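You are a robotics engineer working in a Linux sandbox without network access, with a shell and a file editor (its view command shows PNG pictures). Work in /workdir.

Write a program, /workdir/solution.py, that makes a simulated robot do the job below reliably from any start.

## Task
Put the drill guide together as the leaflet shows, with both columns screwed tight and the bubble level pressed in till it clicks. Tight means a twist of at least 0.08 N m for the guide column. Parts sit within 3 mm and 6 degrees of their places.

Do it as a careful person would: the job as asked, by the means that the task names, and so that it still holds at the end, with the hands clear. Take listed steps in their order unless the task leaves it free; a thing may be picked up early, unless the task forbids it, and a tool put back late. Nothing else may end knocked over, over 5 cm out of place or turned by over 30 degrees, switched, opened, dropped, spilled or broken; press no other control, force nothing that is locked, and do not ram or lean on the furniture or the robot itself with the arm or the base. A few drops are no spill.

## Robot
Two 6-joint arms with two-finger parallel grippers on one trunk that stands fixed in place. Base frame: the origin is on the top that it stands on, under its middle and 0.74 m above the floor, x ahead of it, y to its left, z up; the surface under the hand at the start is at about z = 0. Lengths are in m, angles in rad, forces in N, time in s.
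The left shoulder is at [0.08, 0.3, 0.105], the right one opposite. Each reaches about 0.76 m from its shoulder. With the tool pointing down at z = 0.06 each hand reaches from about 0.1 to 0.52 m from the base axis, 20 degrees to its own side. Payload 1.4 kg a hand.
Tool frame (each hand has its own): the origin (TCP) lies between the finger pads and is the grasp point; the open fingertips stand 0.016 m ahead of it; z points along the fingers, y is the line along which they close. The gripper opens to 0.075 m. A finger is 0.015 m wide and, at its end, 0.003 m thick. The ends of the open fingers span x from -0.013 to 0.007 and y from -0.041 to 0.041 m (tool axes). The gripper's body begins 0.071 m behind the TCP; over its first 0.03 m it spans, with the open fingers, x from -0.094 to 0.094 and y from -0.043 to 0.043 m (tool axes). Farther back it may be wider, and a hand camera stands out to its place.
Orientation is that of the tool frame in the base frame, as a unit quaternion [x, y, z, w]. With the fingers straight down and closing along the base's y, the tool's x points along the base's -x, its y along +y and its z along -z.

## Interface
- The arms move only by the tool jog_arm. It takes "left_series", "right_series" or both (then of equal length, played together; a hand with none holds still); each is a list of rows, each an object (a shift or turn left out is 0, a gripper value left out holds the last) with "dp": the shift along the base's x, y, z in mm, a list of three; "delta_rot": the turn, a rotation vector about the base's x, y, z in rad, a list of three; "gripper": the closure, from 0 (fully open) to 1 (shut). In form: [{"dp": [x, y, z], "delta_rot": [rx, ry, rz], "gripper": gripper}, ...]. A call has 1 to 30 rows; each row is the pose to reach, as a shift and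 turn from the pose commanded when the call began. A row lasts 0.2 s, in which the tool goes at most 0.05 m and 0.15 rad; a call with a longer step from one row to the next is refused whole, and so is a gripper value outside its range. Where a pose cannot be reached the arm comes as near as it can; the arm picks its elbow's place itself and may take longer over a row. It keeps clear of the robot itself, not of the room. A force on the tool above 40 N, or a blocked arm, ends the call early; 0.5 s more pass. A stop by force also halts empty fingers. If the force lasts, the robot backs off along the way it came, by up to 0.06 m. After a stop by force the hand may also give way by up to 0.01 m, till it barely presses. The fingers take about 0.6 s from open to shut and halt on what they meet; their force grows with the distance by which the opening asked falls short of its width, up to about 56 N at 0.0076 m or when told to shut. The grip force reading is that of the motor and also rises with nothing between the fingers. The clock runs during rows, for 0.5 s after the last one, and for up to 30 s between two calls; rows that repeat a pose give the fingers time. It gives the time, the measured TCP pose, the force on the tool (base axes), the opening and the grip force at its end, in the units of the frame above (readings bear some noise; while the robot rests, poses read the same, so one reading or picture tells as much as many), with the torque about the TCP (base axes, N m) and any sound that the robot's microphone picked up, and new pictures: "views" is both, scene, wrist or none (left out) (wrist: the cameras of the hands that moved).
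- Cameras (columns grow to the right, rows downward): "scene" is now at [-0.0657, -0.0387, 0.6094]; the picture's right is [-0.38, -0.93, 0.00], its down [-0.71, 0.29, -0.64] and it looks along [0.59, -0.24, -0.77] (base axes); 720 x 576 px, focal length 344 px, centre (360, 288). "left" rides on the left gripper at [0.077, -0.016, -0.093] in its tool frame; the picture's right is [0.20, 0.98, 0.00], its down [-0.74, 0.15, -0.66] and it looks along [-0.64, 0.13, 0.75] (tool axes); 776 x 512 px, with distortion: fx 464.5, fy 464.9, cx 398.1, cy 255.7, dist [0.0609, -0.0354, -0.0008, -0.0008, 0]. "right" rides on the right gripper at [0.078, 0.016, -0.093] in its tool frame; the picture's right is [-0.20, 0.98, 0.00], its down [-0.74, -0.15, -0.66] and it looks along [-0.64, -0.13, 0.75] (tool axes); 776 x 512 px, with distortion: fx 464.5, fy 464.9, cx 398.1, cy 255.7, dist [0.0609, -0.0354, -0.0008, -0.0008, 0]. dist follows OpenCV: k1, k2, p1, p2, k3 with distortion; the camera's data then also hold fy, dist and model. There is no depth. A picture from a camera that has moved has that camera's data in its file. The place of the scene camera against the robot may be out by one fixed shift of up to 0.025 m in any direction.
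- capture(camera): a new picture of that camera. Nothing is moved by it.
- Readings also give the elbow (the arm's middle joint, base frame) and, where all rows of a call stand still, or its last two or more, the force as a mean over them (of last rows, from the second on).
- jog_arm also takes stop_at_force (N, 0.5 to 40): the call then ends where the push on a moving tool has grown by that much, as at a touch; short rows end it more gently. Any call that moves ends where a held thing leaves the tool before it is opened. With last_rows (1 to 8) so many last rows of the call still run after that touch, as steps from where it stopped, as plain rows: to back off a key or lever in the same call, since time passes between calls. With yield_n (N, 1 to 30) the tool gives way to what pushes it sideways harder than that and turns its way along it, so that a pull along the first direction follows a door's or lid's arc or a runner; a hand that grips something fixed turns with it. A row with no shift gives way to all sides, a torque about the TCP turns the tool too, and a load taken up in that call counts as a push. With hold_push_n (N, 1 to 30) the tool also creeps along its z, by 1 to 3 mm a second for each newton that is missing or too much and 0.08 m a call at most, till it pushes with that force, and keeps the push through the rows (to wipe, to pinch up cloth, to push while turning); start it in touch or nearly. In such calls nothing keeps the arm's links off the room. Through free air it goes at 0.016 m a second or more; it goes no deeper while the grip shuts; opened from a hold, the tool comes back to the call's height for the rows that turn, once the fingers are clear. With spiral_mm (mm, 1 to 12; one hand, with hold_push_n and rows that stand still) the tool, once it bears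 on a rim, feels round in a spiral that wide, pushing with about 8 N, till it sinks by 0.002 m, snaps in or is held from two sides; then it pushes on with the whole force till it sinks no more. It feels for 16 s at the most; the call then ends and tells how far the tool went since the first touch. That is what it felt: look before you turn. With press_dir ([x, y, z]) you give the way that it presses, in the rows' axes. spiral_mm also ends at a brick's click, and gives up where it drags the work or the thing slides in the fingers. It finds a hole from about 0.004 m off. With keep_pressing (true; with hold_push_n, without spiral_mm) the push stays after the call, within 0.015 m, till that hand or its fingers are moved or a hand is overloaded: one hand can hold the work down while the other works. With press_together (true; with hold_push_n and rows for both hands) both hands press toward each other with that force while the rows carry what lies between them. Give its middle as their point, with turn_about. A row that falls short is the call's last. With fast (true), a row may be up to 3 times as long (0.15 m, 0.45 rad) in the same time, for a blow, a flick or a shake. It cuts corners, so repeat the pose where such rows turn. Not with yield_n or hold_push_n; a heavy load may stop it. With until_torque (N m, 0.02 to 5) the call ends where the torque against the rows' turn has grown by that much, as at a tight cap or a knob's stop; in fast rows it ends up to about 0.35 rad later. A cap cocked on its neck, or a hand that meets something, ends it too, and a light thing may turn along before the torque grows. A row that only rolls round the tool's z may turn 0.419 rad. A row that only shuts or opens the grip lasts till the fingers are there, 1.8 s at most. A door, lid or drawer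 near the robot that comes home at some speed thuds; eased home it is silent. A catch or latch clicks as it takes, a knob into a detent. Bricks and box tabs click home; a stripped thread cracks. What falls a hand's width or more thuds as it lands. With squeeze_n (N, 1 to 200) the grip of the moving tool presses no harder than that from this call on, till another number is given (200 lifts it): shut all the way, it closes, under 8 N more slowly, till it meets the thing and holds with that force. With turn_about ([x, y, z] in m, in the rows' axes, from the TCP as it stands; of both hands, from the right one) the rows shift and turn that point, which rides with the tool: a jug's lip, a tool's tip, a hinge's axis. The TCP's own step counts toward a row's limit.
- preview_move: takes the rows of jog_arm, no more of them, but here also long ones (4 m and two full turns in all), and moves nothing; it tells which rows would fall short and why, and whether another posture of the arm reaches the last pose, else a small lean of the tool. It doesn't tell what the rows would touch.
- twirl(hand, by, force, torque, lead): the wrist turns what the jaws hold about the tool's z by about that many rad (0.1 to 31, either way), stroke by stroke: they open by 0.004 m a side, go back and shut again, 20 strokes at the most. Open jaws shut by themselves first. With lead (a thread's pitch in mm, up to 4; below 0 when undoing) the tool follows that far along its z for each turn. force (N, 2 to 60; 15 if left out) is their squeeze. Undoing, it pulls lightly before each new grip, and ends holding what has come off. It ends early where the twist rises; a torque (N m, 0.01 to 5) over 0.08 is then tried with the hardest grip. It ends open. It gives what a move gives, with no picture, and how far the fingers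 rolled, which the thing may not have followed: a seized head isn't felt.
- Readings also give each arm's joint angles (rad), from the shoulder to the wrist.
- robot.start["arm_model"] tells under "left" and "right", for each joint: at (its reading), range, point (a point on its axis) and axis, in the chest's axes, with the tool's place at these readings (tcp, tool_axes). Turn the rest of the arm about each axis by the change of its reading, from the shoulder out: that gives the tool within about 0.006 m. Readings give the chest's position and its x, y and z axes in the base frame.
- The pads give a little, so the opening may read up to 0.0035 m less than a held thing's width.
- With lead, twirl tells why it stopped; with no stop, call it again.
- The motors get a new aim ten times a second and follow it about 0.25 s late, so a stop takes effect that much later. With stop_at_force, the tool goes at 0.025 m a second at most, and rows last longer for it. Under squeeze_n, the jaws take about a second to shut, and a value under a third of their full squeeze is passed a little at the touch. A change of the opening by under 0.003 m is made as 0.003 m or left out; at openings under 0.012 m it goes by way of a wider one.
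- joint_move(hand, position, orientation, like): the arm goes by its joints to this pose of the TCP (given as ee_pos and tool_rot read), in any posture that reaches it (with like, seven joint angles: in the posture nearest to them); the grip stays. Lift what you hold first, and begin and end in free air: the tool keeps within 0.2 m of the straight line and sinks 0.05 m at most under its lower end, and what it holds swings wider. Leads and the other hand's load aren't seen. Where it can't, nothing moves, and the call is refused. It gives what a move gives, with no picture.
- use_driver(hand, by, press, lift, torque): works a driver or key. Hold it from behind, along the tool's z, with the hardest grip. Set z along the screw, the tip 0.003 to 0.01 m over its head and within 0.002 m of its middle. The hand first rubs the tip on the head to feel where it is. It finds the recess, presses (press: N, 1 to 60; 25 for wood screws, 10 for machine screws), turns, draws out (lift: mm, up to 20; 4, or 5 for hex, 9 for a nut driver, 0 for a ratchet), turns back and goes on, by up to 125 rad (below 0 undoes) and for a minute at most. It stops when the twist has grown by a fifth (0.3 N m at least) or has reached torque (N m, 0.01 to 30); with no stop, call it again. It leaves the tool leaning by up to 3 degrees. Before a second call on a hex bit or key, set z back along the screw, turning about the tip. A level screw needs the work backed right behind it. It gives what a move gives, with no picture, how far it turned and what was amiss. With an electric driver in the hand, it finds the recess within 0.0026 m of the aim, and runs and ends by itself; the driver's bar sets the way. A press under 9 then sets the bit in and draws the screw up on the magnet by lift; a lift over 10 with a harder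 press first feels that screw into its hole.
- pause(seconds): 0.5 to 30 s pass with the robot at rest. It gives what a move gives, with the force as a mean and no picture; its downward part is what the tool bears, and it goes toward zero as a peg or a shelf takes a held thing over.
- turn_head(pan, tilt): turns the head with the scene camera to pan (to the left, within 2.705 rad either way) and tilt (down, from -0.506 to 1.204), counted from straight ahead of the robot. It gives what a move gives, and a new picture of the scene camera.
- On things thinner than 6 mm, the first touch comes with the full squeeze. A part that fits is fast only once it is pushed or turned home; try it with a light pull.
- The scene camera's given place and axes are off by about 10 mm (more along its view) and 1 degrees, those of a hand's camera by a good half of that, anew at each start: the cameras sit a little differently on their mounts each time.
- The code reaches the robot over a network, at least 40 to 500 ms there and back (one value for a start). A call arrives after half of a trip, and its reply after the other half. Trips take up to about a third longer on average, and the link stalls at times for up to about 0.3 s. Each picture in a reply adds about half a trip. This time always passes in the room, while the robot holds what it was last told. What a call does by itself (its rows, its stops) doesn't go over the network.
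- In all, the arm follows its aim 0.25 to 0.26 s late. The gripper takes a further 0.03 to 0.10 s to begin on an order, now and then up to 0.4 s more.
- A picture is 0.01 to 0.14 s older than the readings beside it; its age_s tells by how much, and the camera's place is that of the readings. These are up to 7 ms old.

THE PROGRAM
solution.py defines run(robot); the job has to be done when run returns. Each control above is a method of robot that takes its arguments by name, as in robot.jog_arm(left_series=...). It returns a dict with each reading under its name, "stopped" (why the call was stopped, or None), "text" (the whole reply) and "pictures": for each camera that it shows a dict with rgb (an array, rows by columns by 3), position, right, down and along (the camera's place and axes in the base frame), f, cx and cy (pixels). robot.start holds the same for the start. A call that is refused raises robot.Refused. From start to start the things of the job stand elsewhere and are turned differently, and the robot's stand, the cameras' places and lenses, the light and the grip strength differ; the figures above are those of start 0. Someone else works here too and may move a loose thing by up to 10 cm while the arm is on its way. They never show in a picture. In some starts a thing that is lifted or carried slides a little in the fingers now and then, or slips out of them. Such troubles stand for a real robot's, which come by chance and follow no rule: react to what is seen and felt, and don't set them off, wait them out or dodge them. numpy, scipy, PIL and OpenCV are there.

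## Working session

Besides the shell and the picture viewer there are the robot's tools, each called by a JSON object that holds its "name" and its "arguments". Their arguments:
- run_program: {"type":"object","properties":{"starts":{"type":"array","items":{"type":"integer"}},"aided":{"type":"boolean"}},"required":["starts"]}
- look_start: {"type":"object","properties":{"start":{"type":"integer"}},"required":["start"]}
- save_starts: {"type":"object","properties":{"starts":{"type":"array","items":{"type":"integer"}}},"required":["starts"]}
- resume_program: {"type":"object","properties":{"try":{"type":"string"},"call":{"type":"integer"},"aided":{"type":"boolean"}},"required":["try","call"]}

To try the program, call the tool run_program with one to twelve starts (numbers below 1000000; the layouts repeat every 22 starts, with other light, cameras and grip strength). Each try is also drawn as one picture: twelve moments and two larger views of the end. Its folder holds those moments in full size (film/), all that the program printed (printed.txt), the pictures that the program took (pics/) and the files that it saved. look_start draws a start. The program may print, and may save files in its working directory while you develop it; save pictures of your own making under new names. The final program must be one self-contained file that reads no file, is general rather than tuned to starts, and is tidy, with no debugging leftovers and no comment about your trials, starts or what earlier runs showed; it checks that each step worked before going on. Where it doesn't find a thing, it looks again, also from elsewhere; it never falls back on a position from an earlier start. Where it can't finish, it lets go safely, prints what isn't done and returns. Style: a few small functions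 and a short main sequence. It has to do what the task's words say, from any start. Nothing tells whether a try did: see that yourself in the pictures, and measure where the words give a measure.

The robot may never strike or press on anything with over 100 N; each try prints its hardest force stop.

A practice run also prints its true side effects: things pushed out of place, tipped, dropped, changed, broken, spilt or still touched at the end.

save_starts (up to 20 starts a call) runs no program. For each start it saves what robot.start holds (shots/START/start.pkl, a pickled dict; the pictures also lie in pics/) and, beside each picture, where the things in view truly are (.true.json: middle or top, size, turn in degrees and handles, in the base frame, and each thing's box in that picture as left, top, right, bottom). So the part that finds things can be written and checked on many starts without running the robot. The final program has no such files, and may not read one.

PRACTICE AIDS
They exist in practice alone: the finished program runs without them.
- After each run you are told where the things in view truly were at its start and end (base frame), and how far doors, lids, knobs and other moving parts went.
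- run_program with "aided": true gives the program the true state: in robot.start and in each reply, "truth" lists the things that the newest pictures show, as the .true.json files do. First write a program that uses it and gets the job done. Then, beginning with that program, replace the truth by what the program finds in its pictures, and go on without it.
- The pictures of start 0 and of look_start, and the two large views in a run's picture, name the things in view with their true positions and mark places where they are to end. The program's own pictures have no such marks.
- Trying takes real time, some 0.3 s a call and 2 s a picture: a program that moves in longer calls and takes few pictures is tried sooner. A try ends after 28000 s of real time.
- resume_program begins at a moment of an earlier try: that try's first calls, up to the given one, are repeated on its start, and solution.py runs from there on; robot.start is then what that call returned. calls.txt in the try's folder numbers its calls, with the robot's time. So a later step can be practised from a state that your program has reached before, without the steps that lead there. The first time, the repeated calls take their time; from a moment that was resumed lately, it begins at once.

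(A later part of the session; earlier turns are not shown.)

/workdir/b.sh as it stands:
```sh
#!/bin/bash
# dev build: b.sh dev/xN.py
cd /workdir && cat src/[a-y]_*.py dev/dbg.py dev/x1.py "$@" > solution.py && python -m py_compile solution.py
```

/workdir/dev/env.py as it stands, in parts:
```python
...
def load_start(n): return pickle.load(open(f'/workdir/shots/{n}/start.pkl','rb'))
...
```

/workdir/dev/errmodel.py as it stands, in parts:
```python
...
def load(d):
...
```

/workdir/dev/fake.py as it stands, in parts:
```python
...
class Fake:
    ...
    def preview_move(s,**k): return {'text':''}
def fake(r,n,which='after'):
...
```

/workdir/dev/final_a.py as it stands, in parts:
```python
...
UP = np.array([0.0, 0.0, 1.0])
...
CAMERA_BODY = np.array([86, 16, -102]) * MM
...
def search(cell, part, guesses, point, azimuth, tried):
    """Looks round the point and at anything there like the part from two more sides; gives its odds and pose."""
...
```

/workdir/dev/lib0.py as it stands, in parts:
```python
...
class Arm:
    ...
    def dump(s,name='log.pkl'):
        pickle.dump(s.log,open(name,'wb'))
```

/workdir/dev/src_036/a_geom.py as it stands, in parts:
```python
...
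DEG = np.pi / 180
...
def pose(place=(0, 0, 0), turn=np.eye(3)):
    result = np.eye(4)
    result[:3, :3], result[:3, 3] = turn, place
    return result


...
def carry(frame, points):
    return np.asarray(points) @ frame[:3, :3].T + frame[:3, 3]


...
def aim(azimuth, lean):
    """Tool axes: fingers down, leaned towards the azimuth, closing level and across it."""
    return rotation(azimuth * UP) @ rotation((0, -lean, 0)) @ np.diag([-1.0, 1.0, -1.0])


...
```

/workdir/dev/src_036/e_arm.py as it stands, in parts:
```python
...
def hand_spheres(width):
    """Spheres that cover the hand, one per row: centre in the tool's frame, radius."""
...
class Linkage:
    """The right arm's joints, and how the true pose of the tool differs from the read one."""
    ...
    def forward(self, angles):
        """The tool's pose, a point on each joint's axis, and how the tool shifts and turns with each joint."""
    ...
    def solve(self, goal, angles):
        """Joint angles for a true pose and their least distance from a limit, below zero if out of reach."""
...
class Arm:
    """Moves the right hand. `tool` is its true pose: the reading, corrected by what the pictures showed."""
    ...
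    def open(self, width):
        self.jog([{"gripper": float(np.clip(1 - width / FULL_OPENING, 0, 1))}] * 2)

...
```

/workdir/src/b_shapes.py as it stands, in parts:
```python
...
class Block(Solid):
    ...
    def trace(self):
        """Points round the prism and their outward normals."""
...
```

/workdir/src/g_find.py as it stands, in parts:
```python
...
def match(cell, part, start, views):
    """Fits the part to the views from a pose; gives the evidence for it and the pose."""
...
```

View /workdir/runs/037_start114/film.png

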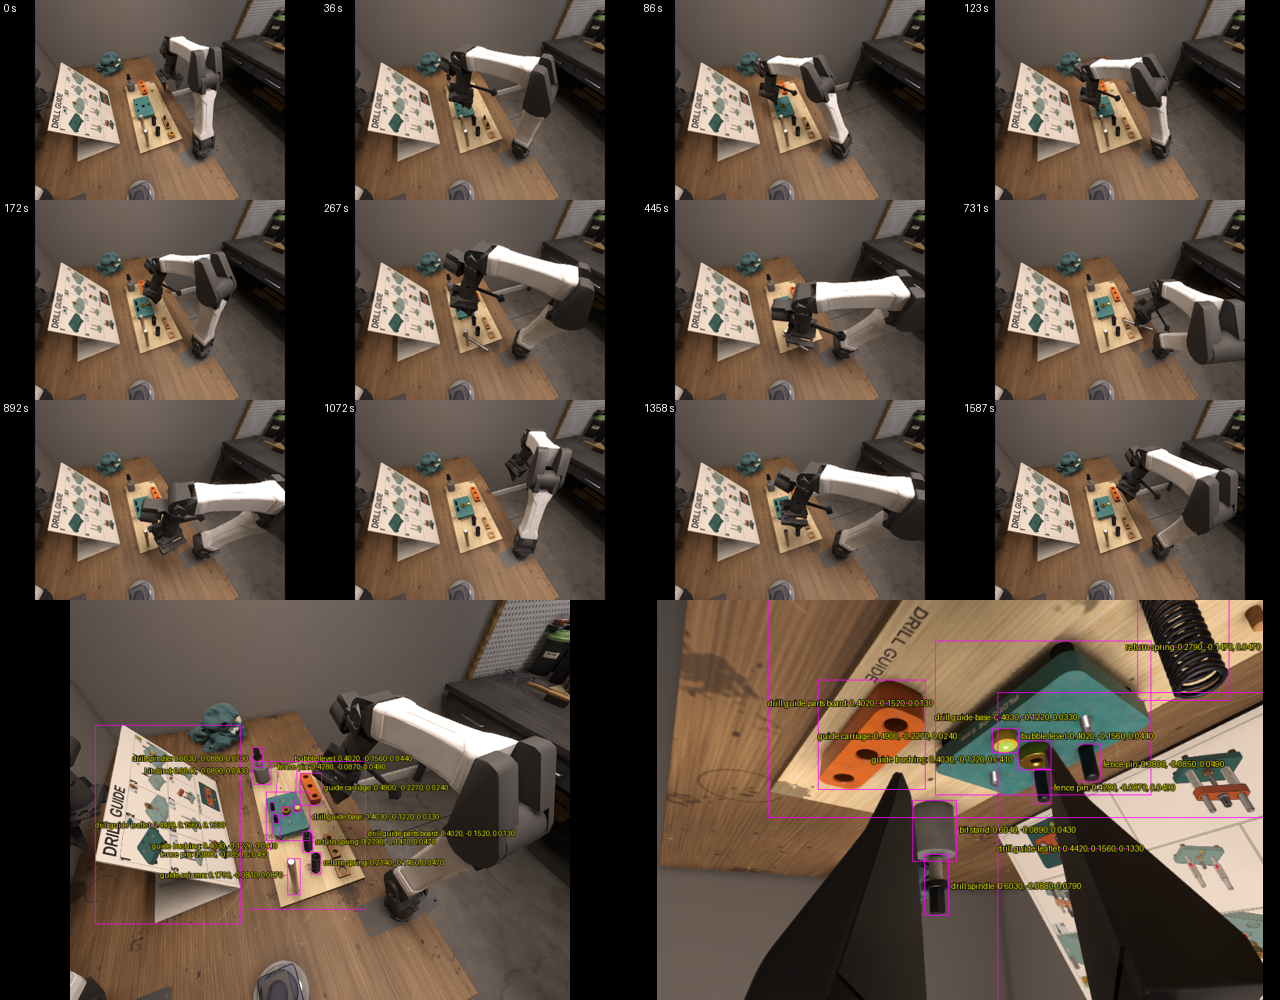

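```bash
cd /workdir; cat src/e_arm.py; cat src/c_kit.py | sed -n 30,79p
```

```text
# ---------------------------------------------------------------- the arm

JOINTS = [0, 1, 3, 4, 5, 6]
FULL_OPENING = 0.075
CAMERA_BODY = np.array([86, 16, -102]) * MM

# Slices through a finger (mm): tool z, x of its far edge, thickness.
FINGER_SLICES = ((14, -7, 3), (10, -10, 3.5), (5, -15, 4.5), (0, -19, 5.5), (-6, -25, 6.5), (-12, -30, 7.5),
                 (-20, -37, 11), (-30, -46, 15), (-40, -58, 19), (-52, -94, 24))


def hand_spheres(width):
    """Spheres that cover the hand, one per row: centre in the tool's frame, radius."""
    rows = [(x, side * (width / MM + thick) / 2, z, thick / 2) for z, far, thick in FINGER_SLICES for side in (1, -1)
            for x in np.linspace(6 - thick / 2, far + thick / 2, int((6 - far) / max(thick / 2, 4)) + 1)]
    rails = [(x, y, -83, 12) for x in np.linspace(-82, 0, 8) for y in np.linspace(-33, 33, 7)]
    wrist = [(-44, 0, z, 33) for z in range(-110, -200, -20)] + [(-44, 0, -220, 50)]
    camera = [(x, 12, x / 6 - 118, 9) for x in range(-10, 70, 12)] + [(86, 16, -102, 24)]
    return np.array(rows + rails + wrist + camera) * MM


class Linkage:
    """The right arm's joints, and how the true pose of the tool differs from the read one."""

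    def __init__(self, start):
        model, chest = start["arm_model"]["right"], np.array(start["chest position"])
        self.zero, self.limits = np.array(model["at"])[JOINTS], np.array(model["range"])[JOINTS]
        self.points, self.axes = np.array(model["point"])[JOINTS] + chest, unit(np.array(model["axis"])[JOINTS])
        self.tool = pose(model["tcp"] + chest, Rotation.from_matrix(np.array(model["tool_axes"]).T).as_matrix())
        self.offsets, self.rest, self.learnt_at = np.zeros(6), np.zeros(6), np.zeros(6)
        self.weight, self.evidence = np.diag(np.r_[[3 * DEG] * 6, 0.03, 0.03, 0.01] ** -2), np.zeros(9)

    def forward(self, angles):
        """The tool's pose, a point on each joint's axis, and how the tool shifts and turns with each joint."""
        link, points, axes = np.eye(4), [], []
        for point, axis, angle in zip(self.points, self.axes, angles - self.zero):
            points.append(carry(link, point))
            axes.append(link[:3, :3] @ axis)
            turn = rotation(axis * angle)
            link = link @ pose(point - turn @ point, turn)
        tool = link @ self.tool
        return tool, points, np.c_[np.cross(axes, tool[:3, 3] - points), axes].T

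    def error(self, angles):
        return self.forward(angles)[2] @ self.offsets + self.rest

    def learn(self, angles, error, sure):
        """Takes in a seen error; a sure one also tells of the offset in each joint and in the map."""
        rates = self.forward(angles)[2]
        if sure:
            effects = np.c_[rates, np.eye(6, 3)]
            news = min(1, np.abs(angles - self.learnt_at).max() / 0.3 + 0.05)
            weighted = news * effects.T / doubt(0.6, 0.6, 2, 2) ** 2
            self.weight, self.evidence = self.weight + weighted @ effects, self.evidence + weighted @ error
            self.offsets, self.learnt_at = np.linalg.solve(self.weight, self.evidence)[:6], angles
        self.rest = error - rates @ self.offsets

    def solve(self, goal, angles):
        """Joint angles for a true pose and their least distance from a limit, below zero if out of reach."""
        for _ in range(40):
            tool, points, rates = self.forward(angles)
            miss = change(changed(tool, rates @ self.offsets + self.rest), goal)
            if np.abs(miss).max() < 1e-4:
                upper_arm = np.linspace(points[1], points[2], 20)
                room = np.linalg.norm(upper_arm - carry(tool, CAMERA_BODY), axis=1).min() - 0.04
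                return angles, min(*(angles - self.limits[:, 0]), *(self.limits[:, 1] - angles), 6 * room)
            step = np.linalg.solve(rates.T @ rates + 1e-5 * np.eye(6), rates.T @ miss)
            angles = angles + step * min(1, 0.4 / np.abs(step).max())
            angles[5] = (angles[5] + np.pi) % (2 * np.pi) - np.pi
        return angles, -1.0


class Arm:
    """Moves the right hand. `tool` is its true pose: the reading, corrected by what the pictures showed."""

    def __init__(self, robot):
        self.robot, self.linkage, self.clicks = robot, Linkage(robot.start), 0
        self.tool = Body("tool")
        self.fingers = Fingers("fingers", self.tool)
        self.take(robot.start)
        picture = robot.start["pictures"]["right"]
        axes = Rotation.from_matrix(np.array([picture["right"], picture["down"], picture["along"]]).T)
        self.camera = Body("camera", self.tool, inverse(self.read) @ pose(picture["position"], axes.as_matrix()))

    def take(self, reply):
        self.reply = reply
        self.read = pose(reply["right_ee_pos"], Rotation.from_quat(reply["right_tool_rot"]).as_matrix())
        self.angles = np.array(reply["right_joint angles"])[JOINTS]
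        self.clicks += "snap" in reply.get("text", "")
        self.fingers.adjust(reply["right_width"])
        self.tool.local = changed(self.read, self.linkage.error(self.angles))

    def learn(self, sure):
        self.linkage.learn(self.angles, change(self.read, self.tool.local), sure)

    def picture(self):
        return View(self.robot.capture(camera="right")["pictures"]["right"], self.camera, self.fingers)

    def jog(self, rows, **options):
        try:
            self.take(self.robot.jog_arm(right_series=rows, **options))
        except self.robot.Refused as refusal:
            raise Trouble(f"a move was refused ({refusal})") from refusal
        return not self.reply["stopped"]

    def swing(self, goal, share):
        """The pose that the tool passes when all joints turn evenly towards the goal."""
        angles = self.linkage.solve(goal, self.angles)[0]
        return self.linkage.forward(self.angles + share * (angles - self.angles))[0]

    def follow(self, goals):
        """How the true poses will read, and how near the joints come to a limit: below zero if out of reach."""
        angles, least, readings = self.angles, np.inf, []
        for goal in goals:
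            angles, margin = self.linkage.solve(goal, angles)
            readings.append(changed(goal, -self.linkage.error(angles)))
            least = min(least, margin)
            if least < 0:
                break
        return readings, least

    def leeway(self, goals):
        return self.follow(goals)[1]

    @staticmethod
    def rows(start, readings):
        changes = [change(start, reading) for reading in readings]
        return [{"dp": list(step[:3] / MM), "delta_rot": list(step[3:])} for step in changes]

    def clears_body(self, goals):
        """Whether the robot would take these true poses without meeting itself."""
        rows = self.rows(self.read, self.follow(goals)[0])
        return "robot's body" not in self.robot.preview_move(right_series=rows)["text"]

    def move(self, *goals, stride=0.025, **options):
        """Takes the tool through true poses; tells whether nothing stopped it."""
        poses = [self.tool.world]
        for goal in goals:
            poses += line(poses[-1], goal, stride)
        readings, leeway = self.follow(poses[1:])
        if leeway < 0:
            raise Trouble("a pose is out of reach")
        readings.insert(0, self.read)
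        for k in range(0, len(readings) - 1, 29):
            rows = self.rows(readings[k], readings[k + 1:k + 30])
            if not self.jog(rows + rows[-1:], **options):
                return False
        return True

    def shift(self, vector, **options):
        return self.move(pose(vector) @ self.tool.world, **options)

    def open(self, width):
        self.jog([{"gripper": float(np.clip(1 - width / FULL_OPENING, 0, 1))}] * 2)

    def grip(self, force):
        self.jog([{"gripper": 1.0}] * 4, squeeze_n=force)


STEEL_ROD = [Block(7.5, 0, 150, STEEL, bevel=1.0, gap=2)]

# Where the parts are packed on the board: only the places to look at first.
PACKING = {"base": [(0, 30, 12)], "bushing": [(-215, -62, 12)], "pin": [(-117, -62, 12), (-163, -62, 12)],
           "level": [(140, -68, 12)], "column": [(-150, 65, 12), (-225, 65, 12)],
           "spring": [(-123, 2, 12), (-188, 2, 12)], "carriage": [(180, -12, 12)],
           "stand": [(200, 68, 12)], "spindle": [(200, 68, 16)]}


class Kit:
    """The board and all the parts."""

    def __init__(self):
        self.board = Body("board", None, np.eye(4), *SHAPES["board"])
        self.parts = {name: [Body(name, self.board, pose(np.array(at) * MM), *SHAPES[name]) for at in places]
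                      for name, places in PACKING.items()}
        self.base = self.parts["base"][0]
        self.bodies = [self.board] + [part for parts in self.parts.values() for part in parts]

    def floor(self, points):
        """The height of the table, the board or the base's plate under each point."""
        heights = np.zeros(len(points))
        for body in self.bodies[:2]:
            slab, local = body.blocks[0], carry(inverse(body.world), points) * (1, 1, 0)
            heights[slab.distance(local + slab.high * UP) < 1e-6] = body.world[2, 3] + slab.high
        return heights

    def tangled(self, part, frame):
        """Whether the part, in that pose, would reach into another body or another body into it."""
        skin, into = carry(frame, part.skin()), part.world @ inverse(frame)
        gaps = [np.r_[body.distance(skin), part.distance(carry(into @ body.world, body.skin()))].min()
                for body in self.bodies if body is not part]
        return min(gaps) < -2.5 * MM

    def hover(self, part, frame):
        """How far the part, in that pose, is from resting with its foot or on both sides of its middle."""
        local = part.skin()
        skin, along = carry(frame, local), local[:, 2] / part.size[1] - 0.5
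        gaps = np.min([skin[:, 2]] + [body.distance(skin) for body in self.bodies if body is not part], axis=0)
        return gaps.min() if abs(frame[2, 2]) > 0.9 else max(gaps[along < 0].min(), gaps[along > 0].min())

    def clearance(self, tools, spheres, ignore=()):
        """For each tool pose, the gap from the spheres to the table, the leaflet's side and the bodies."""
        tools = np.array(tools)
        points = (spheres[:, :3] @ tools[:, :3, :3].transpose(0, 2, 1) + tools[:, None, :3, 3]).reshape(-1, 3)
        _, y, z = carry(inverse(self.board.world), points).T
        gaps = [z, LEAFLET_FOOT * MM + 0.36 * z - y] + [b.distance(points) for b in self.bodies if b not in ignore]
        return (np.min(gaps, axis=0).reshape(len(tools), -1) - spheres[:, 3]).min(1)
```

```bash
cd /workdir; grep -l "meet the robot" runs/*/trace.txt | while read f; do echo "$f jog $(grep "meet the robot" $f | grep -vc preview_move) prev $(grep "meet the robot" $f | grep -c preview_move)"; done; sed -n 615p runs/037_start114/trace.txt; grep -h "\[262\]" runs/037_start114/trace.txt; cat dev/fake.py; cat dev/dbg.py
```

```text
runs/013_start17/trace.txt jog 2 prev 0
runs/019_start9/trace.txt jog 1 prev 0
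runs/025_start25/trace.txt jog 0 prev 3
runs/027_start26/trace.txt jog 1 prev 0
runs/027_start31/trace.txt jog 2 prev 0
runs/028_start28/trace.txt jog 4 prev 6
runs/028_start32/trace.txt jog 0 prev 8
runs/036_start101/trace.txt jog 4 prev 25
runs/036_start102/trace.txt jog 2 prev 0
runs/037_start102/trace.txt jog 1 prev 4
runs/037_start104/trace.txt jog 8 prev 13
runs/037_start112/trace.txt jog 13 prev 10
runs/037_start114/trace.txt jog 47 prev 16
runs/037_start115/trace.txt jog 21 prev 3
  [389] t740 n4 dp[-14.3 -20.4   4.1] dr[0.1 0.1 0.2]  -> [ 210.9 -246.7   69.9] F[-0.2  1.6 -0.7] M[-0.07 -0.02  0.04] w28.0 gf0.2 >> right hand out of reach, approached as far as the arm can: row 1 (row 1: the arm would meet the robot's body; short by 0.008 m and 0.0 rad) heard: thud, thud
  [262] t468 n11 dp[ 209.6 -117.    -2.4] dr[ 9.  19.9 19.5]  -> [ 165.2 -200.8  109.3] F[ 0.5  1.1 -1.6] M[-0.02  0.08  0.03] w15.3 gf51.6 >> right hand out of reach, approached as far as the arm can: row 3 (row 3: the arm would meet the robot's body; short by 0.015 m and 0.035 rad)
# a cell without a robot, in the state of a logged picture
exec(open('/workdir/dev/env.py').read())
class Fake:
    class Refused(Exception): pass
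    def __init__(s,no): s.start=load_start(no%22)
    def preview_move(s,**k): return {'text':''}
def fake(r,n,which='after'):
    e=[e for e in pickle.load(open(run_dir(r)+'/log.pkl','rb')) if e['n']<=n][-1]
    c=Cell(Fake(int(run_dir(r).split('start')[-1]))); al=c.kit.all+[c.arm.tool,c.arm.camera,c.pads]
    for b,(nm,par,loc) in zip(al,e[which]):
        b.parent=al[par] if par is not None else None; b.local=loc
        if b.parent is c.pads: c.held=b
    c.grasp=c.pads.local; c.arm.read,c.arm.angles=e['read'],e['q']; c.arm.fingers.adjust(e['w'])
    if 'linkage' in e: c.arm.linkage.__dict__.update(e['linkage']); c.kit.bodies=[c.kit.all[k] for k in e['known']] if 'strays' not in e else c.kit.bodies; c.lost=([b for k,b in enumerate(c.kit.all) if k not in e['known']]+[None])[0]; [setattr(c.kit.all[k],'stray',True) for k in e.get('strays',[])]
    c.arm.learn(False)
    fs=pics_of(r); c.arm.picture=lambda: View(load_pic(fs[n]),c.arm.camera,c.arm.fingers)
    return c,e

# ======================= dev harness =======================
import pickle, os, time, sys
np.set_printoptions(linewidth=220,suppress=True,precision=2)
_kit=Kit.__init__
def _k(s): _kit(s); s.all=list(s.bodies)
Kit.__init__=_k
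T0=time.time(); CAP=[5400]; LOG=[]; NPIC=[0]; OUT=[]
def say(*a):
    OUT.append(' '.join(str(x) for x in a))
def overlay(view,bodies,others=None,z=1):
    im=(255*(view.rgb[:,:,::-1].clip(0,255)/255.)**0.7).astype(np.uint8)
    if z!=1: im=cv2.resize(im,None,fx=z,fy=z,interpolation=cv2.INTER_CUBIC)
    for b in bodies:
        rows=view.outline(b,[o for o in (others or bodies) if o.blocks])
        if not len(rows): continue
        px,n,_=view.pixels(b,rows); f,_,w=view.match(b,rows,2); e=np.abs(((f-px)*n).sum(1))
        for u,ok in zip(px,(e<1.2)&(w>.1)): cv2.circle(im,tuple(np.int32(np.round(((u+.5)*z-.5)*16))),14,(0,255,0) if ok else (0,0,255),-1,cv2.LINE_AA,4)
    return im[::-1,::-1].copy()
def fmt(T): return f"{np.round(T[:3,3]*1000,1)} r{np.round(rotvec(T[:3,:3])/DEG,1)}"
class Spy:
    def __init__(s,robot): s._r=robot; s.start=robot.start; s.Refused=robot.Refused; s.n=0
    def __getattr__(s,name):
        f=getattr(s._r,name)
        def call(**kw):
            if time.time()-T0>CAP[0]: raise RuntimeError('time cap')
            r=f(**kw); s.n+=1
            if name=='capture': NPIC[0]+=1; s.truth=r.get('truth'); return r
            if 'right_ee_pos' not in r: say(f'  [{s.n}] {name}',r['text']); return r
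            extra=[l for l in r['text'].split('\n') if not l.startswith(('left_','right_','chest','head','time_s','right joints','stops so'))]
            rows=kw.get('right_series'); d=''
            if rows: d=f"n{len(rows)} dp{np.round(rows[-1].get('dp',[0,0,0]),1)} dr{np.round(np.array(rows[-1].get('delta_rot',[0,0,0]))/DEG,1)}"+(f" g{rows[-1]['gripper']:.2f}" if 'gripper' in rows[-1] else '')
            o={k:(np.round(v,3) if not isinstance(v,str) else v) for k,v in kw.items() if k!='right_series'}
            say(f"  [{s.n}] t{r['time_s']:.0f} {name if name!='jog_arm' else ''}{d} {' '.join(f'{k}={v}' for k,v in o.items())} -> {np.round(np.array(r['right_ee_pos'])*1000,1)} F{np.array(r['right_wrist_force'])} M{np.array(r['right_moment'])} w{r['right_width']*1000:.1f} gf{r['right_finger_force']}",*(['>>']+extra if extra else []))
            return r
        return call
def record(view,arm,kit,tag,before=None):
    bodies=kit.bodies
    im=overlay(view,CELL[0].known()+[arm.fingers]); cv2.putText(im,f'{NPIC[0]} {tag}',(5,25),0,0.7,(0,255,255),2)
    cv2.imwrite(f'v{NPIC[0]:03d}.jpg',im,[cv2.IMWRITE_JPEG_QUALITY,85])
    LOG.append(dict(n=NPIC[0],tag=tag,before=before,after=state(arm,kit),read=arm.read,q=arm.angles,w=arm.fingers.width,linkage=dict(arm.linkage.__dict__),known=[kit.all.index(b) for b in CELL[0].known()],strays=[k for k,b in enumerate(kit.all) if b.stray],call=arm.robot.n,truth=getattr(arm.robot,'truth',None)))
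    say(f"  pic{NPIC[0]} {tag} tcp{np.round(arm.tool.world[:3,3]*1000,1)} off{np.round(change(arm.read,arm.tool.world)[:3]*1000,1)} fix{np.round(change([x for x in before if x[0]=='tool'][0][2],arm.tool.world)[:3]*1000,1)} "+' '.join(f"{b.name[:4]}{c}/{h:.2f}" for b,(c,h) in view.support.items() if c>=10))
def state(arm,kit):
    al=kit.all+[arm.tool,arm.camera,CELL[0].pads]
    return [(b.name,al.index(b.parent) if b.parent else None,b.local.copy()) for b in al]
def finish():
    open('trace.txt','w').write('\n'.join(OUT)+'\n'); pickle.dump(LOG,open('log.pkl','wb'))
```

```bash
cd /workdir; cat > /tmp/g1.py <<'E'
exec(open('/workdir/dev/fake.py').read())
import re,glob
L=Linkage(load_start(0)); print(np.round(L.points,3),np.round(L.limits,2),L.zero)
out=[]
for f in sorted(glob.glob('runs/03[67]*/trace.txt')+glob.glob('runs/028*/trace.txt')):
    d=os.path.dirname(f); t=open(f).read().split('\n'); log=pickle.load(open(d+'/log.pkl','rb')); bycall={e['call']:e for e in log}
    hit=set()
    for l in t:
        m=re.match(r'\s*\[(\d+)\] t\d+',l)
        if m and 'meet the robot' in l: hit.add(int(m.group(1))+1)
    for e in log: out.append((d,e['call'],e['call'] in hit,e['q'],e['read'],e['w']))
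pickle.dump(out,open('/tmp/g1.pkl','wb'))
last=None
for d,c,h,q,T,w in out:
    if h and (last is None or np.abs(q-last).max()>0.03):
        last=q; print(d[5:],c,np.round(q,2),np.round(T[:3,3]*1000),'az',round(np.arctan2(T[1,2],T[0,2])/DEG),'tilt',round(np.arccos(-T[2,2])/DEG),'lee',round(L.solve(T,q)[1],2))
E
python3 /tmp/g1.py
```

```text
[[ 0.06 -0.3   0.06]
 [ 0.08 -0.3   0.1 ]
 [ 0.19 -0.3   0.34]
 [ 0.44 -0.3   0.37]
 [ 0.48 -0.3   0.3 ]
 [ 0.44 -0.3   0.26]] [[-2.58  3.02]
 [-1.54  2.06]
 [ 0.03  3.05]
 [-1.54  1.54]
 [ 0.03  3.11]
 [-2.06  2.06]] [0.   0.44 1.27 1.43 1.57 0.01]
028_start28 374 [ 1.86 -0.26  1.96  1.36  1.72  0.79] [  -1. -118.  142.] az 44 tilt 9 lee 0.18
036_start101 426 [ 2.75 -0.75  2.66  1.02  2.12 -1.37] [  -8. -138.   83.] az 88 tilt 33 lee 0.27
036_start102 429 [ 0.81 -0.6   2.26  1.45  1.52  0.41] [ 104. -218.  121.] az 96 tilt 4 lee 0.09
037_start104 291 [ 1.13 -0.68  2.37  1.02  1.67  0.16] [ 138. -154.  106.] az 52 tilt 26 lee 0.15
037_start104 341 [ 1.26 -0.72  2.39  0.98  1.7   0.21] [ 124. -142.  106.] az 57 tilt 29 lee 0.16
037_start104 360 [ 1.4  -0.91  2.65  0.81  1.83  0.56] [ 109. -139.   65.] az 54 tilt 37 lee 0.24
037_start104 377 [ 1.38 -0.95  2.57  0.83  1.86  0.49] [ 119. -132.   96.] az 54 tilt 42 lee 0.21
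037_start104 635 [ 1.99 -0.27  1.93  1.25  1.86  1.1 ] [-26. -82. 155.] az 62 tilt 21 lee 0.28
037_start104 637 [ 1.97 -0.28  1.93  1.24  1.84  1.03] [-23. -81. 156.] az 64 tilt 21 lee 0.3
037_start112 228 [ 1.96 -0.27  1.96  1.31  1.79  1.  ] [ -19. -104.  143.] az 54 tilt 15 lee 0.23
037_start112 453 [ 1.96 -0.27  1.95  1.31  1.84  1.1 ] [-16. -96. 147.] az 51 tilt 17 lee 0.22
037_start112 455 [ 1.89 -0.32  1.99  1.2   1.76  0.71] [ -6. -91. 148.] az 73 tilt 18 lee 0.33
037_start112 475 [ 1.72 -0.12  1.91  1.31  1.68  1.27] [  0. -70. 128.] az 25 tilt 6 lee 0.22
037_start112 479 [ 1.64 -0.12  1.9   1.19  1.55  0.12] [ 34. -63. 131.] az 102 tilt 10 lee 0.35
037_start112 534 [ 1.77 -0.11  2.13  1.08  1.65 -1.53] [ 67. -46.  80.] az 44 tilt 5 lee 0.46
037_start112 566 [ 1.56 -0.04  1.89  1.31  1.53  1.18] [ 16. -59. 121.] az -158 tilt 2 lee 0.23
037_start112 635 [ 1.63 -0.15  1.93  1.19  1.54  0.09] [ 36. -71. 130.] az 105 tilt 10 lee 0.34
037_start114 233 [ 1.4  -0.86  2.61  0.96  1.96  0.58] [ 125. -172.   63.] az 35 tilt 33 lee 0.14
037_start114 264 [ 1.16 -0.68  2.37  1.16  2.    0.34] [ 165. -201.  109.] az 9 tilt 30 lee 0.09
037_start114 319 [ 0.97 -0.6   2.3   1.38  2.01  0.34] [ 161. -254.  118.] az -27 tilt 25 lee 0.05
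037_start114 341 [ 0.94 -0.62  2.25  1.42  1.94  0.15] [ 157. -258.  131.] az -23 tilt 22 lee 0.04
037_start114 364 [-0.26 -0.44  2.48  1.12  0.79 -1.08] [ 208. -247.   68.] az 76 tilt 45 lee 0.15
037_start114 390 [-0.26 -0.42  2.46  1.12  0.79 -1.05] [ 211. -247.   70.] az 76 tilt 45 lee 0.14
037_start114 403 [ 0.76 -0.55  2.24  1.46  1.59 -0.01] [ 125. -244.  121.] az -80 tilt 2 lee 0.04
037_start115 246 [-0.2  -0.85  2.51  1.08  0.61 -1.11] [ 213. -215.  124.] az 63 tilt 58 lee 0.15
```

```bash
cd /workdir; cat > /tmp/g2.py <<'E'
exec(open('/workdir/dev/fake.py').read())
L=Linkage(load_start(0)); out=pickle.load(open('/tmp/g1.pkl','rb'))
def seg(P,a,b):
    t=np.clip((P-a)@(b-a)/((b-a)@(b-a)),0,1); return np.linalg.norm(P-a-t[:,None]*(b-a),axis=1)
S=hand_spheres(0.03); groups={'fing':S[:,2]>-0.06,'rail':np.isclose(S[:,2],-0.083),'wrist':np.isclose(S[:,0],-0.044)&(S[:,2]<-0.1),'cam':(S[:,1]>0.011)&(S[:,2]<-0.1)}
def feats(q):
    T,p,_=L.forward(q); P=carry(T,S[:,:3]); f={}
    for nm,(a,b) in {'base':(np.array([.06,-.3,0]),np.array([.06,-.3,.07])),'sh':(p[1],p[1]+1e-6),'upper':(p[1],p[2]),'trunk':(np.array([0,0,0.]),np.array([0,0,.6]))}.items():
        d=seg(P,a,b)-S[:,3]; k=np.argmin(d); f[nm]=(d[k],[g for g in groups if groups[g][k]][0])
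    return f
last=None
for d,c,h,q,T,w in out:
    if h and (last is None or np.abs(q-last).max()>0.03):
        last=q; print(d[5:],c,np.round(T[:3,3]*1000),{k:(round(v[0]*1000),v[1]) for k,v in feats(q).items()})
F=[(feats(q),d,c) for d,c,h,q,T,w in out if not h]
for k in F[0][0]: print(k,[(round(f[k][0]*1000),f[k][1]) for f,d,c in sorted(F,key=lambda x:x[0][k][0])[:40:3]])
E
python3 /tmp/g2.py
```

```text
028_start28 374 [  -1. -118.  142.] {'base': (186, 'fing'), 'sh': (158, 'fing'), 'upper': (147, 'cam'), 'trunk': (29, 'rail')}
036_start101 426 [  -8. -138.   83.] {'base': (97, 'rail'), 'sh': (69, 'rail'), 'upper': (69, 'rail'), 'trunk': (119, 'fing')}
036_start102 429 [ 104. -218.  121.] {'base': (86, 'fing'), 'sh': (58, 'fing'), 'upper': (58, 'fing'), 'trunk': (202, 'rail')}
037_start104 291 [ 138. -154.  106.] {'base': (84, 'cam'), 'sh': (46, 'cam'), 'upper': (41, 'cam'), 'trunk': (155, 'rail')}
037_start104 341 [ 124. -142.  106.] {'base': (82, 'cam'), 'sh': (45, 'cam'), 'upper': (44, 'cam'), 'trunk': (136, 'rail')}
037_start104 360 [ 109. -139.   65.] {'base': (72, 'cam'), 'sh': (55, 'cam'), 'upper': (55, 'cam'), 'trunk': (144, 'rail')}
037_start104 377 [ 119. -132.   96.] {'base': (76, 'cam'), 'sh': (50, 'cam'), 'upper': (50, 'cam'), 'trunk': (146, 'rail')}
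037_start104 635 [-26. -82. 155.] {'base': (229, 'fing'), 'sh': (194, 'fing'), 'upper': (182, 'rail'), 'trunk': (12, 'fing')}
037_start104 637 [-23. -81. 156.] {'base': (229, 'fing'), 'sh': (195, 'fing'), 'upper': (182, 'rail'), 'trunk': (10, 'fing')}
037_start112 228 [ -19. -104.  143.] {'base': (204, 'fing'), 'sh': (174, 'fing'), 'upper': (166, 'rail'), 'trunk': (23, 'fing')}
037_start112 453 [-16. -96. 147.] {'base': (211, 'fing'), 'sh': (180, 'fing'), 'upper': (170, 'rail'), 'trunk': (21, 'fing')}
037_start112 455 [ -6. -91. 148.] {'base': (198, 'cam'), 'sh': (162, 'cam'), 'upper': (149, 'cam'), 'trunk': (13, 'fing')}
037_start112 475 [  0. -70. 128.] {'base': (224, 'fing'), 'sh': (194, 'fing'), 'upper': (183, 'rail'), 'trunk': (14, 'wrist')}
037_start112 479 [ 34. -63. 131.] {'base': (181, 'cam'), 'sh': (143, 'cam'), 'upper': (111, 'cam'), 'trunk': (-2, 'rail')}
037_start112 534 [ 67. -46.  80.] {'base': (215, 'fing'), 'sh': (187, 'rail'), 'upper': (185, 'rail'), 'trunk': (16, 'rail')}
037_start112 566 [ 16. -59. 121.] {'base': (229, 'fing'), 'sh': (200, 'fing'), 'upper': (186, 'rail'), 'trunk': (16, 'rail')}
037_start112 635 [ 36. -71. 130.] {'base': (174, 'cam'), 'sh': (136, 'cam'), 'upper': (105, 'cam'), 'trunk': (-3, 'rail')}
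037_start114 233 [ 125. -172.   63.] {'base': (57, 'cam'), 'sh': (38, 'cam'), 'upper': (38, 'cam'), 'trunk': (160, 'rail')}
037_start114 264 [ 165. -201.  109.] {'base': (75, 'cam'), 'sh': (37, 'cam'), 'upper': (30, 'cam'), 'trunk': (157, 'wrist')}
037_start114 319 [ 161. -254.  118.] {'base': (96, 'cam'), 'sh': (61, 'cam'), 'upper': (25, 'cam'), 'trunk': (166, 'wrist')}
037_start114 341 [ 157. -258.  131.] {'base': (107, 'fing'), 'sh': (80, 'fing'), 'upper': (22, 'cam'), 'trunk': (176, 'wrist')}
037_start114 364 [ 208. -247.   68.] {'base': (61, 'cam'), 'sh': (40, 'cam'), 'upper': (40, 'cam'), 'trunk': (300, 'fing')}
037_start114 390 [ 211. -247.   70.] {'base': (62, 'cam'), 'sh': (40, 'cam'), 'upper': (40, 'cam'), 'trunk': (302, 'fing')}
037_start114 403 [ 125. -244.  121.] {'base': (88, 'fing'), 'sh': (60, 'fing'), 'upper': (23, 'cam'), 'trunk': (209, 'wrist')}
037_start115 246 [ 213. -215.  124.] {'base': (67, 'cam'), 'sh': (40, 'cam'), 'upper': (40, 'cam'), 'trunk': (264, 'fing')}
base [(58, 'cam'), (60, 'cam'), (64, 'cam'), (65, 'cam'), (68, 'cam'), (70, 'cam'), (71, 'cam'), (72, 'cam'), (73, 'cam'), (75, 'cam'), (78, 'cam'), (79, 'fing'), (80, 'cam'), (81, 'cam')]
sh [(37, 'cam'), (41, 'cam'), (42, 'cam'), (44, 'cam'), (48, 'cam'), (54, 'cam'), (55, 'cam'), (56, 'cam'), (57, 'cam'), (58, 'cam'), (58, 'cam'), (58, 'cam'), (58, 'cam'), (58, 'cam')]
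upper [(32, 'cam'), (38, 'cam'), (40, 'cam'), (42, 'cam'), (43, 'cam'), (45, 'cam'), (47, 'cam'), (48, 'cam'), (51, 'cam'), (53, 'cam'), (53, 'cam'), (54, 'cam'), (55, 'cam'), (55, 'cam')]
trunk [(-4, 'wrist'), (-2, 'rail'), (10, 'rail'), (13, 'rail'), (23, 'rail'), (31, 'cam'), (34, 'rail'), (38, 'rail'), (38, 'rail'), (39, 'rail'), (41, 'rail'), (44, 'rail'), (48, 'fing'), (52, 'wrist')]
```

```bash
cd /workdir; for r in 029 032 036 037; do echo == $r; grep -h "out of reach, appro" runs/${r}_*/trace.txt | sed -E 's/.*\(row [0-9]+: //; s/short by ([0-9.]+) m and ([0-9.]+) rad.*/\1 \2/' | awk -F';' '{print $1}' | sort | uniq -c; done; grep -n "out of reach, appro" runs/03[267]_*/trace.txt | grep -v "robot's body" | cut -c1-60,150-400 | head; cat > /tmp/g3.py <<'E'
exec(open('/tmp/g2.py').read().split('last=None')[0])
import glob
rows=[]
for f in sorted(glob.glob('runs/032*/log.pkl')):
    for e in pickle.load(open(f,'rb')):
        rows.append((feats(e['q']),f[5:16],e['n'],e['tag'],np.round(e['read'][:3,3]*1000)))
for k in ('base','sh','upper','trunk'):
    print(k)
    for f,d,n,t,p in sorted(rows,key=lambda x:x[0][k][0])[:40:5]: print('  ',round(f[k][0]*1000),f[k][1],d,n,t,p)
E
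python3 /tmp/g3.py
```

```text
== 029
== 032
== 036
      1 joint 4 at its end (1 is at the shoulder)
      6 the arm would meet the robot's body
== 037
     90 the arm would meet the robot's body
runs/036_start101/trace.txt:1297:  [846] t1768 n26 dp[-12.8 3 -0.02 -0.02] w15.1 gf52.0 >> right hand out of reach, approached as far as the arm can: row 9 (row 9: joint 4 at its end (1 is at the shoulder); short by 0.004 m and 0.122 rad)
base
   65 cam 032_start55 163 pick [ 202. -183.   54.]
   76 cam 032_start60 169 pick [ 205. -189.   59.]
   81 cam 032_start58 156 pick [ 213. -149.   53.]
   83 cam 032_start60 171 pick [ 209. -142.   53.]
   84 cam 032_start61 8 pick [ 185. -195.   47.]
   87 cam 032_start59 9 pick [ 187. -206.   46.]
   89 cam 032_start55 8 pick [ 191. -200.   45.]
   90 cam 032_start56 180 pick [ 212. -188.   55.]
sh
   54 cam 032_start58 8 pick [ 188. -209.   45.]
   58 cam 032_start61 9 pick [ 185. -195.   46.]
   61 cam 032_start61 7 pick [ 182. -213.   60.]
   62 cam 032_start58 153 pick [ 205. -194.   61.]
   65 cam 032_start60 170 pick [ 205. -164.   56.]
   69 cam 032_start57 171 pick [ 212. -178.   62.]
   72 cam 032_start55 6 pick [ 182. -230.   77.]
   73 cam 032_start58 99 pick [ 158. -127.  123.]
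upper
   53 cam 032_start58 8 pick [ 188. -209.   45.]
   57 cam 032_start61 8 pick [ 185. -195.   47.]
   60 cam 032_start71 9 pick [ 193. -198.   48.]
   62 cam 032_start59 8 pick [ 187. -205.   47.]
   64 cam 032_start56 8 pick [ 188. -208.   44.]
   66 cam 032_start54 8 pick [ 199. -199.   45.]
   69 cam 032_start57 171 pick [ 212. -178.   62.]
   71 cam 032_start53 162 pick [ 207. -178.   59.]
trunk
   135 rail 032_start71 115 lift [172. -72. 179.]
   137 rail 032_start71 112 pick [170. -90. 115.]
   139 rail 032_start61 111 pick [166. -88. 113.]
   141 rail 032_start61 113 pick [174. -68. 101.]
   143 rail 032_start60 114 pick [170. -76. 104.]
   144 rail 032_start67 102 pick [173. -86. 110.]
   145 rail 032_start55 108 pick [168. -96. 111.]
   146 rail 032_start59 115 pick [175. -80. 103.]
```

```bash
cd /workdir; grep -h "preview_move" runs/03[67]_*/trace.txt | sed -E 's/^ *\[[0-9]+\] //; s/[0-9]+\.[0-9]+/N/g' | sort | uniq -c | sort -rn | head -12 | cut -c1-420; grep -n "^def \|^class " src/a_geom.py; cat dev/env.py
```

```text
    300 preview_move every row is in reach
     22 preview_move right hand would fall short: row 1, 2, 3, 4 (row 1: the arm would meet the robot's body; short by N m and N rad; another posture of the arm reaches the last pose)
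     14 preview_move right hand would fall short: row 1, 2, 3, 4 (row 1: the arm would meet the robot's body; short by N m and N rad; no clear posture reaches the last pose from here)
     10 preview_move right hand would fall short: row 3 (row 3: the arm would meet the robot's body; short by N m and N rad; another posture of the arm reaches the last pose)
      6 preview_move right hand would fall short: row 1, 2, 3, 4 (row 1: the arm would meet the robot's body; short by N m and N rad; no clear posture reaches the last pose from here; it does with the tool turned by [-N, -N, -N] rad about the base axes)
      4 preview_move right hand would fall short: row 2, 3 (row 2: the arm would meet the robot's body; short by N m and N rad; another posture of the arm reaches the last pose)
      3 preview_move right hand would fall short: row 2, 3, 4 (row 2: the arm would meet the robot's body; short by N m and N rad; no clear posture reaches the last pose from here; it does with the tool turned by [-N, -N, -N] rad about the base axes)
      3 preview_move right hand would fall short: row 1, 2, 3, 4 (row 1: the arm would meet the robot's body; short by N m and N rad; no clear posture reaches the last pose from here; it does with the tool turned by [N, N, N] rad about the base axes)
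      3 preview_move right hand would fall short: row 1, 2, 3, 4 (row 1: the arm would meet the robot's body; short by N m and N rad; no clear posture reaches the last pose from here; it does with the tool turned by [-N, N, N] rad about the base axes)
      3 preview_move right hand would fall short: row 1, 2, 3, 4 (row 1: joint 6 at its end (1 is at the shoulder); short by N m and N rad; another posture of the arm reaches the last pose)
      2 preview_move right hand would fall short: row 1, 2, 3, 4 (row 1: the arm would meet the robot's body; short by N m and N rad; no clear posture reaches the last pose from here; it does with the tool turned by [N, N, -N] rad about the base axes)
      2 preview_move right hand would fall short: row 1, 2, 3, 4 (row 1: the arm would meet the robot's body; short by N m and N rad; no clear posture reaches the last pose from here; it does with the tool turned by [-N, N, -N] rad about the base axes)
20:class Trouble(Exception):
26:def rotation(vector):
30:def rotvec(matrix):
34:def pose(place=(0, 0, 0), turn=np.eye(3)):
40:def upright(x, y, z, yaw=0.0):
44:def inverse(frame):
48:def carry(frame, points):
52:def unit(vectors):
56:def heading(frame):
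60:def first(option):
64:def change(start, end):
69:def changed(frame, step):
73:def between(start, end, share):
77:def apart(start, end):
83:def line(start, end, stride):
90:def aim(azimuth, lean):
95:def lying(direction):
import glob,pickle,numpy as np,sys
exec(''.join(open(f).read() for f in sorted(glob.glob('/workdir/src/[a-z]_*.py')) if not f.endswith('z_main.py')))
np.set_printoptions(linewidth=220,suppress=True,precision=2)
def load_start(n): return pickle.load(open(f'/workdir/shots/{n}/start.pkl','rb'))
import json,os,copy
sys.path.insert(0,'/workdir/dev'); from mont import mont
exec(open('/workdir/dev/dbg.py').read())
def run_dir(r): return sorted(glob.glob(f'/workdir/runs/{r}*'),key=len)[0]
def pics_of(r): return sorted(glob.glob(run_dir(r)+'/pics/*_right.json'),key=lambda f:int(os.path.basename(f).split('_')[0]))
def load_pic(f):
    p=json.load(open(f)); p['rgb']=cv2.imread(f[:-5]+'.png')[:,:,::-1].copy(); return p
def replay(r,n,which='after',f=None):
    "kit, tool, view for logged picture n of run r"
    e=[e for e in pickle.load(open(run_dir(r)+'/log.pkl','rb')) if e['n']==n][-1]
    kit=Kit(); tool=Body('tool'); cam=Body('camera',tool); fing=Fingers('fingers',tool); fing.adjust(e['w'])
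    al=kit.bodies+[tool,cam,Body('pads',tool)]
    for b,(nm,par,loc) in zip(al,e[which]): b.parent=al[par] if par is not None else None; b.local=loc
    fs=pics_of(r); first=min(x['n'] for x in pickle.load(open(run_dir(r)+'/log.pkl','rb')))
    return kit,tool,View(load_pic(fs[n if first<4 else n-first+(len(fs)>0 and fs[0].endswith('000_right.json'))]),cam,fing),e
def crop(view,bodies,others,P,size=140,z=4,plain=False):
    im=overlay(view,[] if plain else bodies,others,z); u=(view.project(carry(inverse(view.camera.world),P))+.5)*z
    u=np.array([im.shape[1],im.shape[0]])-u; h=size*z//2
    return cv2.getRectSubPix(im,(2*h,2*h),tuple(map(float,u)))
```

```bash
cd /workdir; cat > dev/x9.py <<'E'
import re
def run(robot):
    arm=Arm(robot); L=arm.linkage; rng=np.random.default_rng(1); data=[]; t0=time.time()
    while len(data)<1500 and time.time()-t0<900:
        T=pose(rng.uniform((-0.05,-0.38,0.02),(0.28,0.1,0.2)),aim(rng.uniform(-60,170)*DEG,rng.uniform(-15,65)*DEG))
        q,m=L.solve(T,np.array([np.arctan2(T[1,3]+0.3,T[0,3]-0.06),-0.3,2.0,1.2,1.57,0]))
        if m<=-1 or min(*(q-L.limits[:,0]),*(L.limits[:,1]-q))<0.02: continue
        qs=[arm.angles+s*(q-arm.angles) for s in np.r_[0.15,0.3,0.45,0.6,np.linspace(0.7,1,26)]]
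        try: text=robot.preview_move(right_series=arm.rows(arm.read,[L.forward(x)[0] for x in qs]))['text']
        except robot.Refused as e: text='refused '+str(e)
        data.append((qs,text))
    pickle.dump(data,open('body.pkl','wb')); print(len(data),sum('body' in t for _,t in data),round(time.time()-t0))
E
./b.sh dev/x9.py
```

```text
(no output)
```

{"name": "run_program", "arguments": {"starts": [114], "aided": true}}

```text
start 114: the program ran to its end; ended at 273 s after 1500 calls; force stops 0; side effects: none; picture: runs/038_start114/film.png
truly, at the start (base frame, m): drill guide base middle [0.403, -0.122, 0.033], turned -1.0 degrees; guide bushing middle [0.185, -0.208, 0.026], turned -1.0 degrees; fence pin middle [0.237, -0.209, 0.033], turned -1.0 degrees; fence pin middle [0.283, -0.211, 0.033], turned -1.0 degrees; return spring middle [0.214, -0.145, 0.047], turned -1.0 degrees; return spring middle [0.279, -0.146, 0.047], turned -1.0 degrees; guide carriage middle [0.582, -0.168, 0.024], turned -1.0 degrees; drill spindle middle [0.603, -0.088, 0.079], turned -1.0 degrees; bubble level middle [0.54, -0.223, 0.02], turned -1.0 degrees; guide column middle [0.179, -0.081, 0.087], turned -1.0 degrees; guide column middle [0.254, -0.083, 0.087], turned -1.0 degrees; drill guide leaflet middle [0.442, 0.156, 0.133], turned 4.0 degrees; drill guide parts board middle [0.402, -0.152, 0.013], turned -1.0 degrees; bit stand middle [0.604, -0.089, 0.043], turned -1.0 degrees
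truly, at the end (base frame, m): drill guide base middle [0.403, -0.122, 0.033], turned -1.0 degrees; guide bushing middle [0.185, -0.208, 0.026], turned -1.0 degrees; fence pin middle [0.237, -0.209, 0.033], turned -1.0 degrees; fence pin middle [0.283, -0.211, 0.033], turned -1.0 degrees; return spring middle [0.214, -0.145, 0.047], turned -1.0 degrees; return spring middle [0.279, -0.146, 0.047], turned -1.0 degrees; guide carriage middle [0.582, -0.168, 0.024], turned -1.0 degrees; drill spindle middle [0.603, -0.088, 0.079], turned -1.0 degrees; bubble level middle [0.54, -0.223, 0.02], turned -1.0 degrees; guide column middle [0.179, -0.081, 0.087], turned -1.0 degrees; guide column middle [0.254, -0.083, 0.087], turned -1.0 degrees; drill guide leaflet middle [0.442, 0.156, 0.133], turned 4.0 degrees; drill guide parts board middle [0.402, -0.152, 0.013], turned -1.0 degrees; bit stand middle [0.604, -0.089, 0.043], turned -1.0 degrees
1500 436 326
```

```bash
cd /workdir; cp dev/final_a.py solution.py; cat > /tmp/g4.py <<'E'
exec(open('/workdir/dev/fake.py').read())
import re
L=Linkage(load_start(114%22)); D=pickle.load(open('runs/038_start114/body.pkl','rb'))
free,hit=[],[]
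for qs,t in D:
    m=re.search(r'\(row (\d+): ([^;]*)',t)
    if not m:
        if 'every row' in t: free+=qs[-1:-12:-5]
        continue
    k=int(m.group(1))-1
    if 'body' in m.group(2) and k>4: hit.append(qs[k]); free.append(qs[k-1])
def pack(Q):
    o=[L.forward(q) for q in Q]; return np.array([x[0] for x in o]),np.array([x[1] for x in o])
pickle.dump((pack(free),pack(hit),np.array(free),np.array(hit)),open('/tmp/g4.pkl','wb')); print(len(free),len(hit))
S=hand_spheres(0.075)
def seg(P,a,b):
    t=np.clip((P-a)@(b-a)/((b-a)@(b-a)),0,1); return np.linalg.norm(P-a-t[:,None]*(b-a),axis=1)
def feats(T,p):
    P=carry(T,S[:,:3]); c=carry(T,CAMERA_BODY)[None]
    return [(seg(P,np.zeros(3),0.6*UP)-S[:,3]).min(),(seg(P[:-7],p[1]*(1,1,0)-(.02,0,0),p[1])-S[:-7,3]).min(),seg(c,p[1],p[1]+1e-6)[0],seg(c,p[1],p[2])[0],seg(c,p[0]*(1,1,0),p[0])[0]]
H=np.array([feats(*x) for x in zip(*pack(hit))])*1000; F=np.array([feats(*x) for x in zip(*pack(free))])*1000
names='trunk hand-base cam-sh cam-upper cam-base'.split()
tr=H[:,0]<70; print('trunk hits',tr.sum(),np.percentile(H[tr,0],[0,10,25,50,75,90,95,99,100]))
R=H[~tr]; print(len(R))
for k in range(1,5): print(names[k],np.percentile(R[:,k],[0,10,25,50,75,90,100]),'free',np.percentile(F[:,k],[0,1,5,10]))
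print(np.round(R[np.argsort(-R[:,2])][::4]))
E
python3 /tmp/g4.py
```

```text
3618 426
trunk hits 238 [-46.13 -11.05  -5.59   5.03  20.07  33.51  41.24  61.25  68.12]
188
hand-base [ 40.3   44.46  46.37  60.45  94.42 115.23 132.56] free [43.83 48.58 70.94 93.56]
cam-sh [ 51.19  57.97  68.62 100.26 134.25 157.62 212.71] free [ 53.99  63.88  89.96 108.15]
cam-upper [ 39.13  43.98  53.38  70.21 116.68 152.91 211.59] free [41.37 52.17 76.36 93.99]
cam-base [ 79.17  95.22 107.04 131.46 166.54 190.6  248.65] free [ 81.38  98.78 121.88 142.56]
[[139.  47. 213. 210. 249.]
 [130.  46. 190. 171. 225.]
 [286.  43. 184. 179. 219.]
 [ 97.  74. 182. 182. 211.]
 [179.  43. 168. 153. 201.]
 [368.  63. 155. 155. 184.]
 [220.  42. 151. 137. 185.]
 [329.  44. 149. 141. 182.]
 [135.  46. 147. 139. 182.]
 [143.  47. 143. 142. 174.]
 [356.  45. 140. 126. 174.]
 [198.  47. 136. 111. 172.]
 [328.  45. 134.  93. 171.]
 [233.  46. 131. 123. 161.]
 [170.  44. 127.  90. 161.]
 [211.  56. 122.  43. 133.]
 [268.  63. 120.  43. 156.]
 [219.  46. 117.  65. 153.]
 [272.  55. 115.  42. 155.]
 [ 71.  81. 111. 109. 142.]
 [259.  77. 109.  44. 142.]
 [175.  48. 106. 106. 132.]
 [152.  44. 104.  50. 143.]
 [240.  48. 102.  67. 139.]
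 [156.  53.  97.  95. 126.]
 [308.  52.  94.  48. 133.]
 [119.  86.  93.  43. 132.]
 [113.  80.  92.  43. 136.]
 [279.  47.  89.  86. 119.]
 [189.  44.  86.  86.  92.]
 [216.  61.  84.  59. 122.]
 [175.  85.  82.  43. 122.]
 [282.  92.  79.  44. 123.]
 [ 81. 104.  76.  49. 121.]
 [ 76. 103.  70.  51. 114.]
 [132. 117.  69.  55. 113.]
 [135.  94.  68.  58. 108.]
 [327. 111.  67.  57. 109.]
 [ 88. 122.  64.  55. 109.]
 [184.  43.  63.  63.  79.]
 [ 91. 106.  60.  52. 103.]
 [307.  76.  59.  59.  86.]
 [ 83. 131.  58.  58. 100.]
 [148. 127.  57.  55. 102.]
 [302. 103.  56.  55.  99.]
 [313. 121.  55.  54. 100.]
 [256. 120.  53.  53.  99.]]
```

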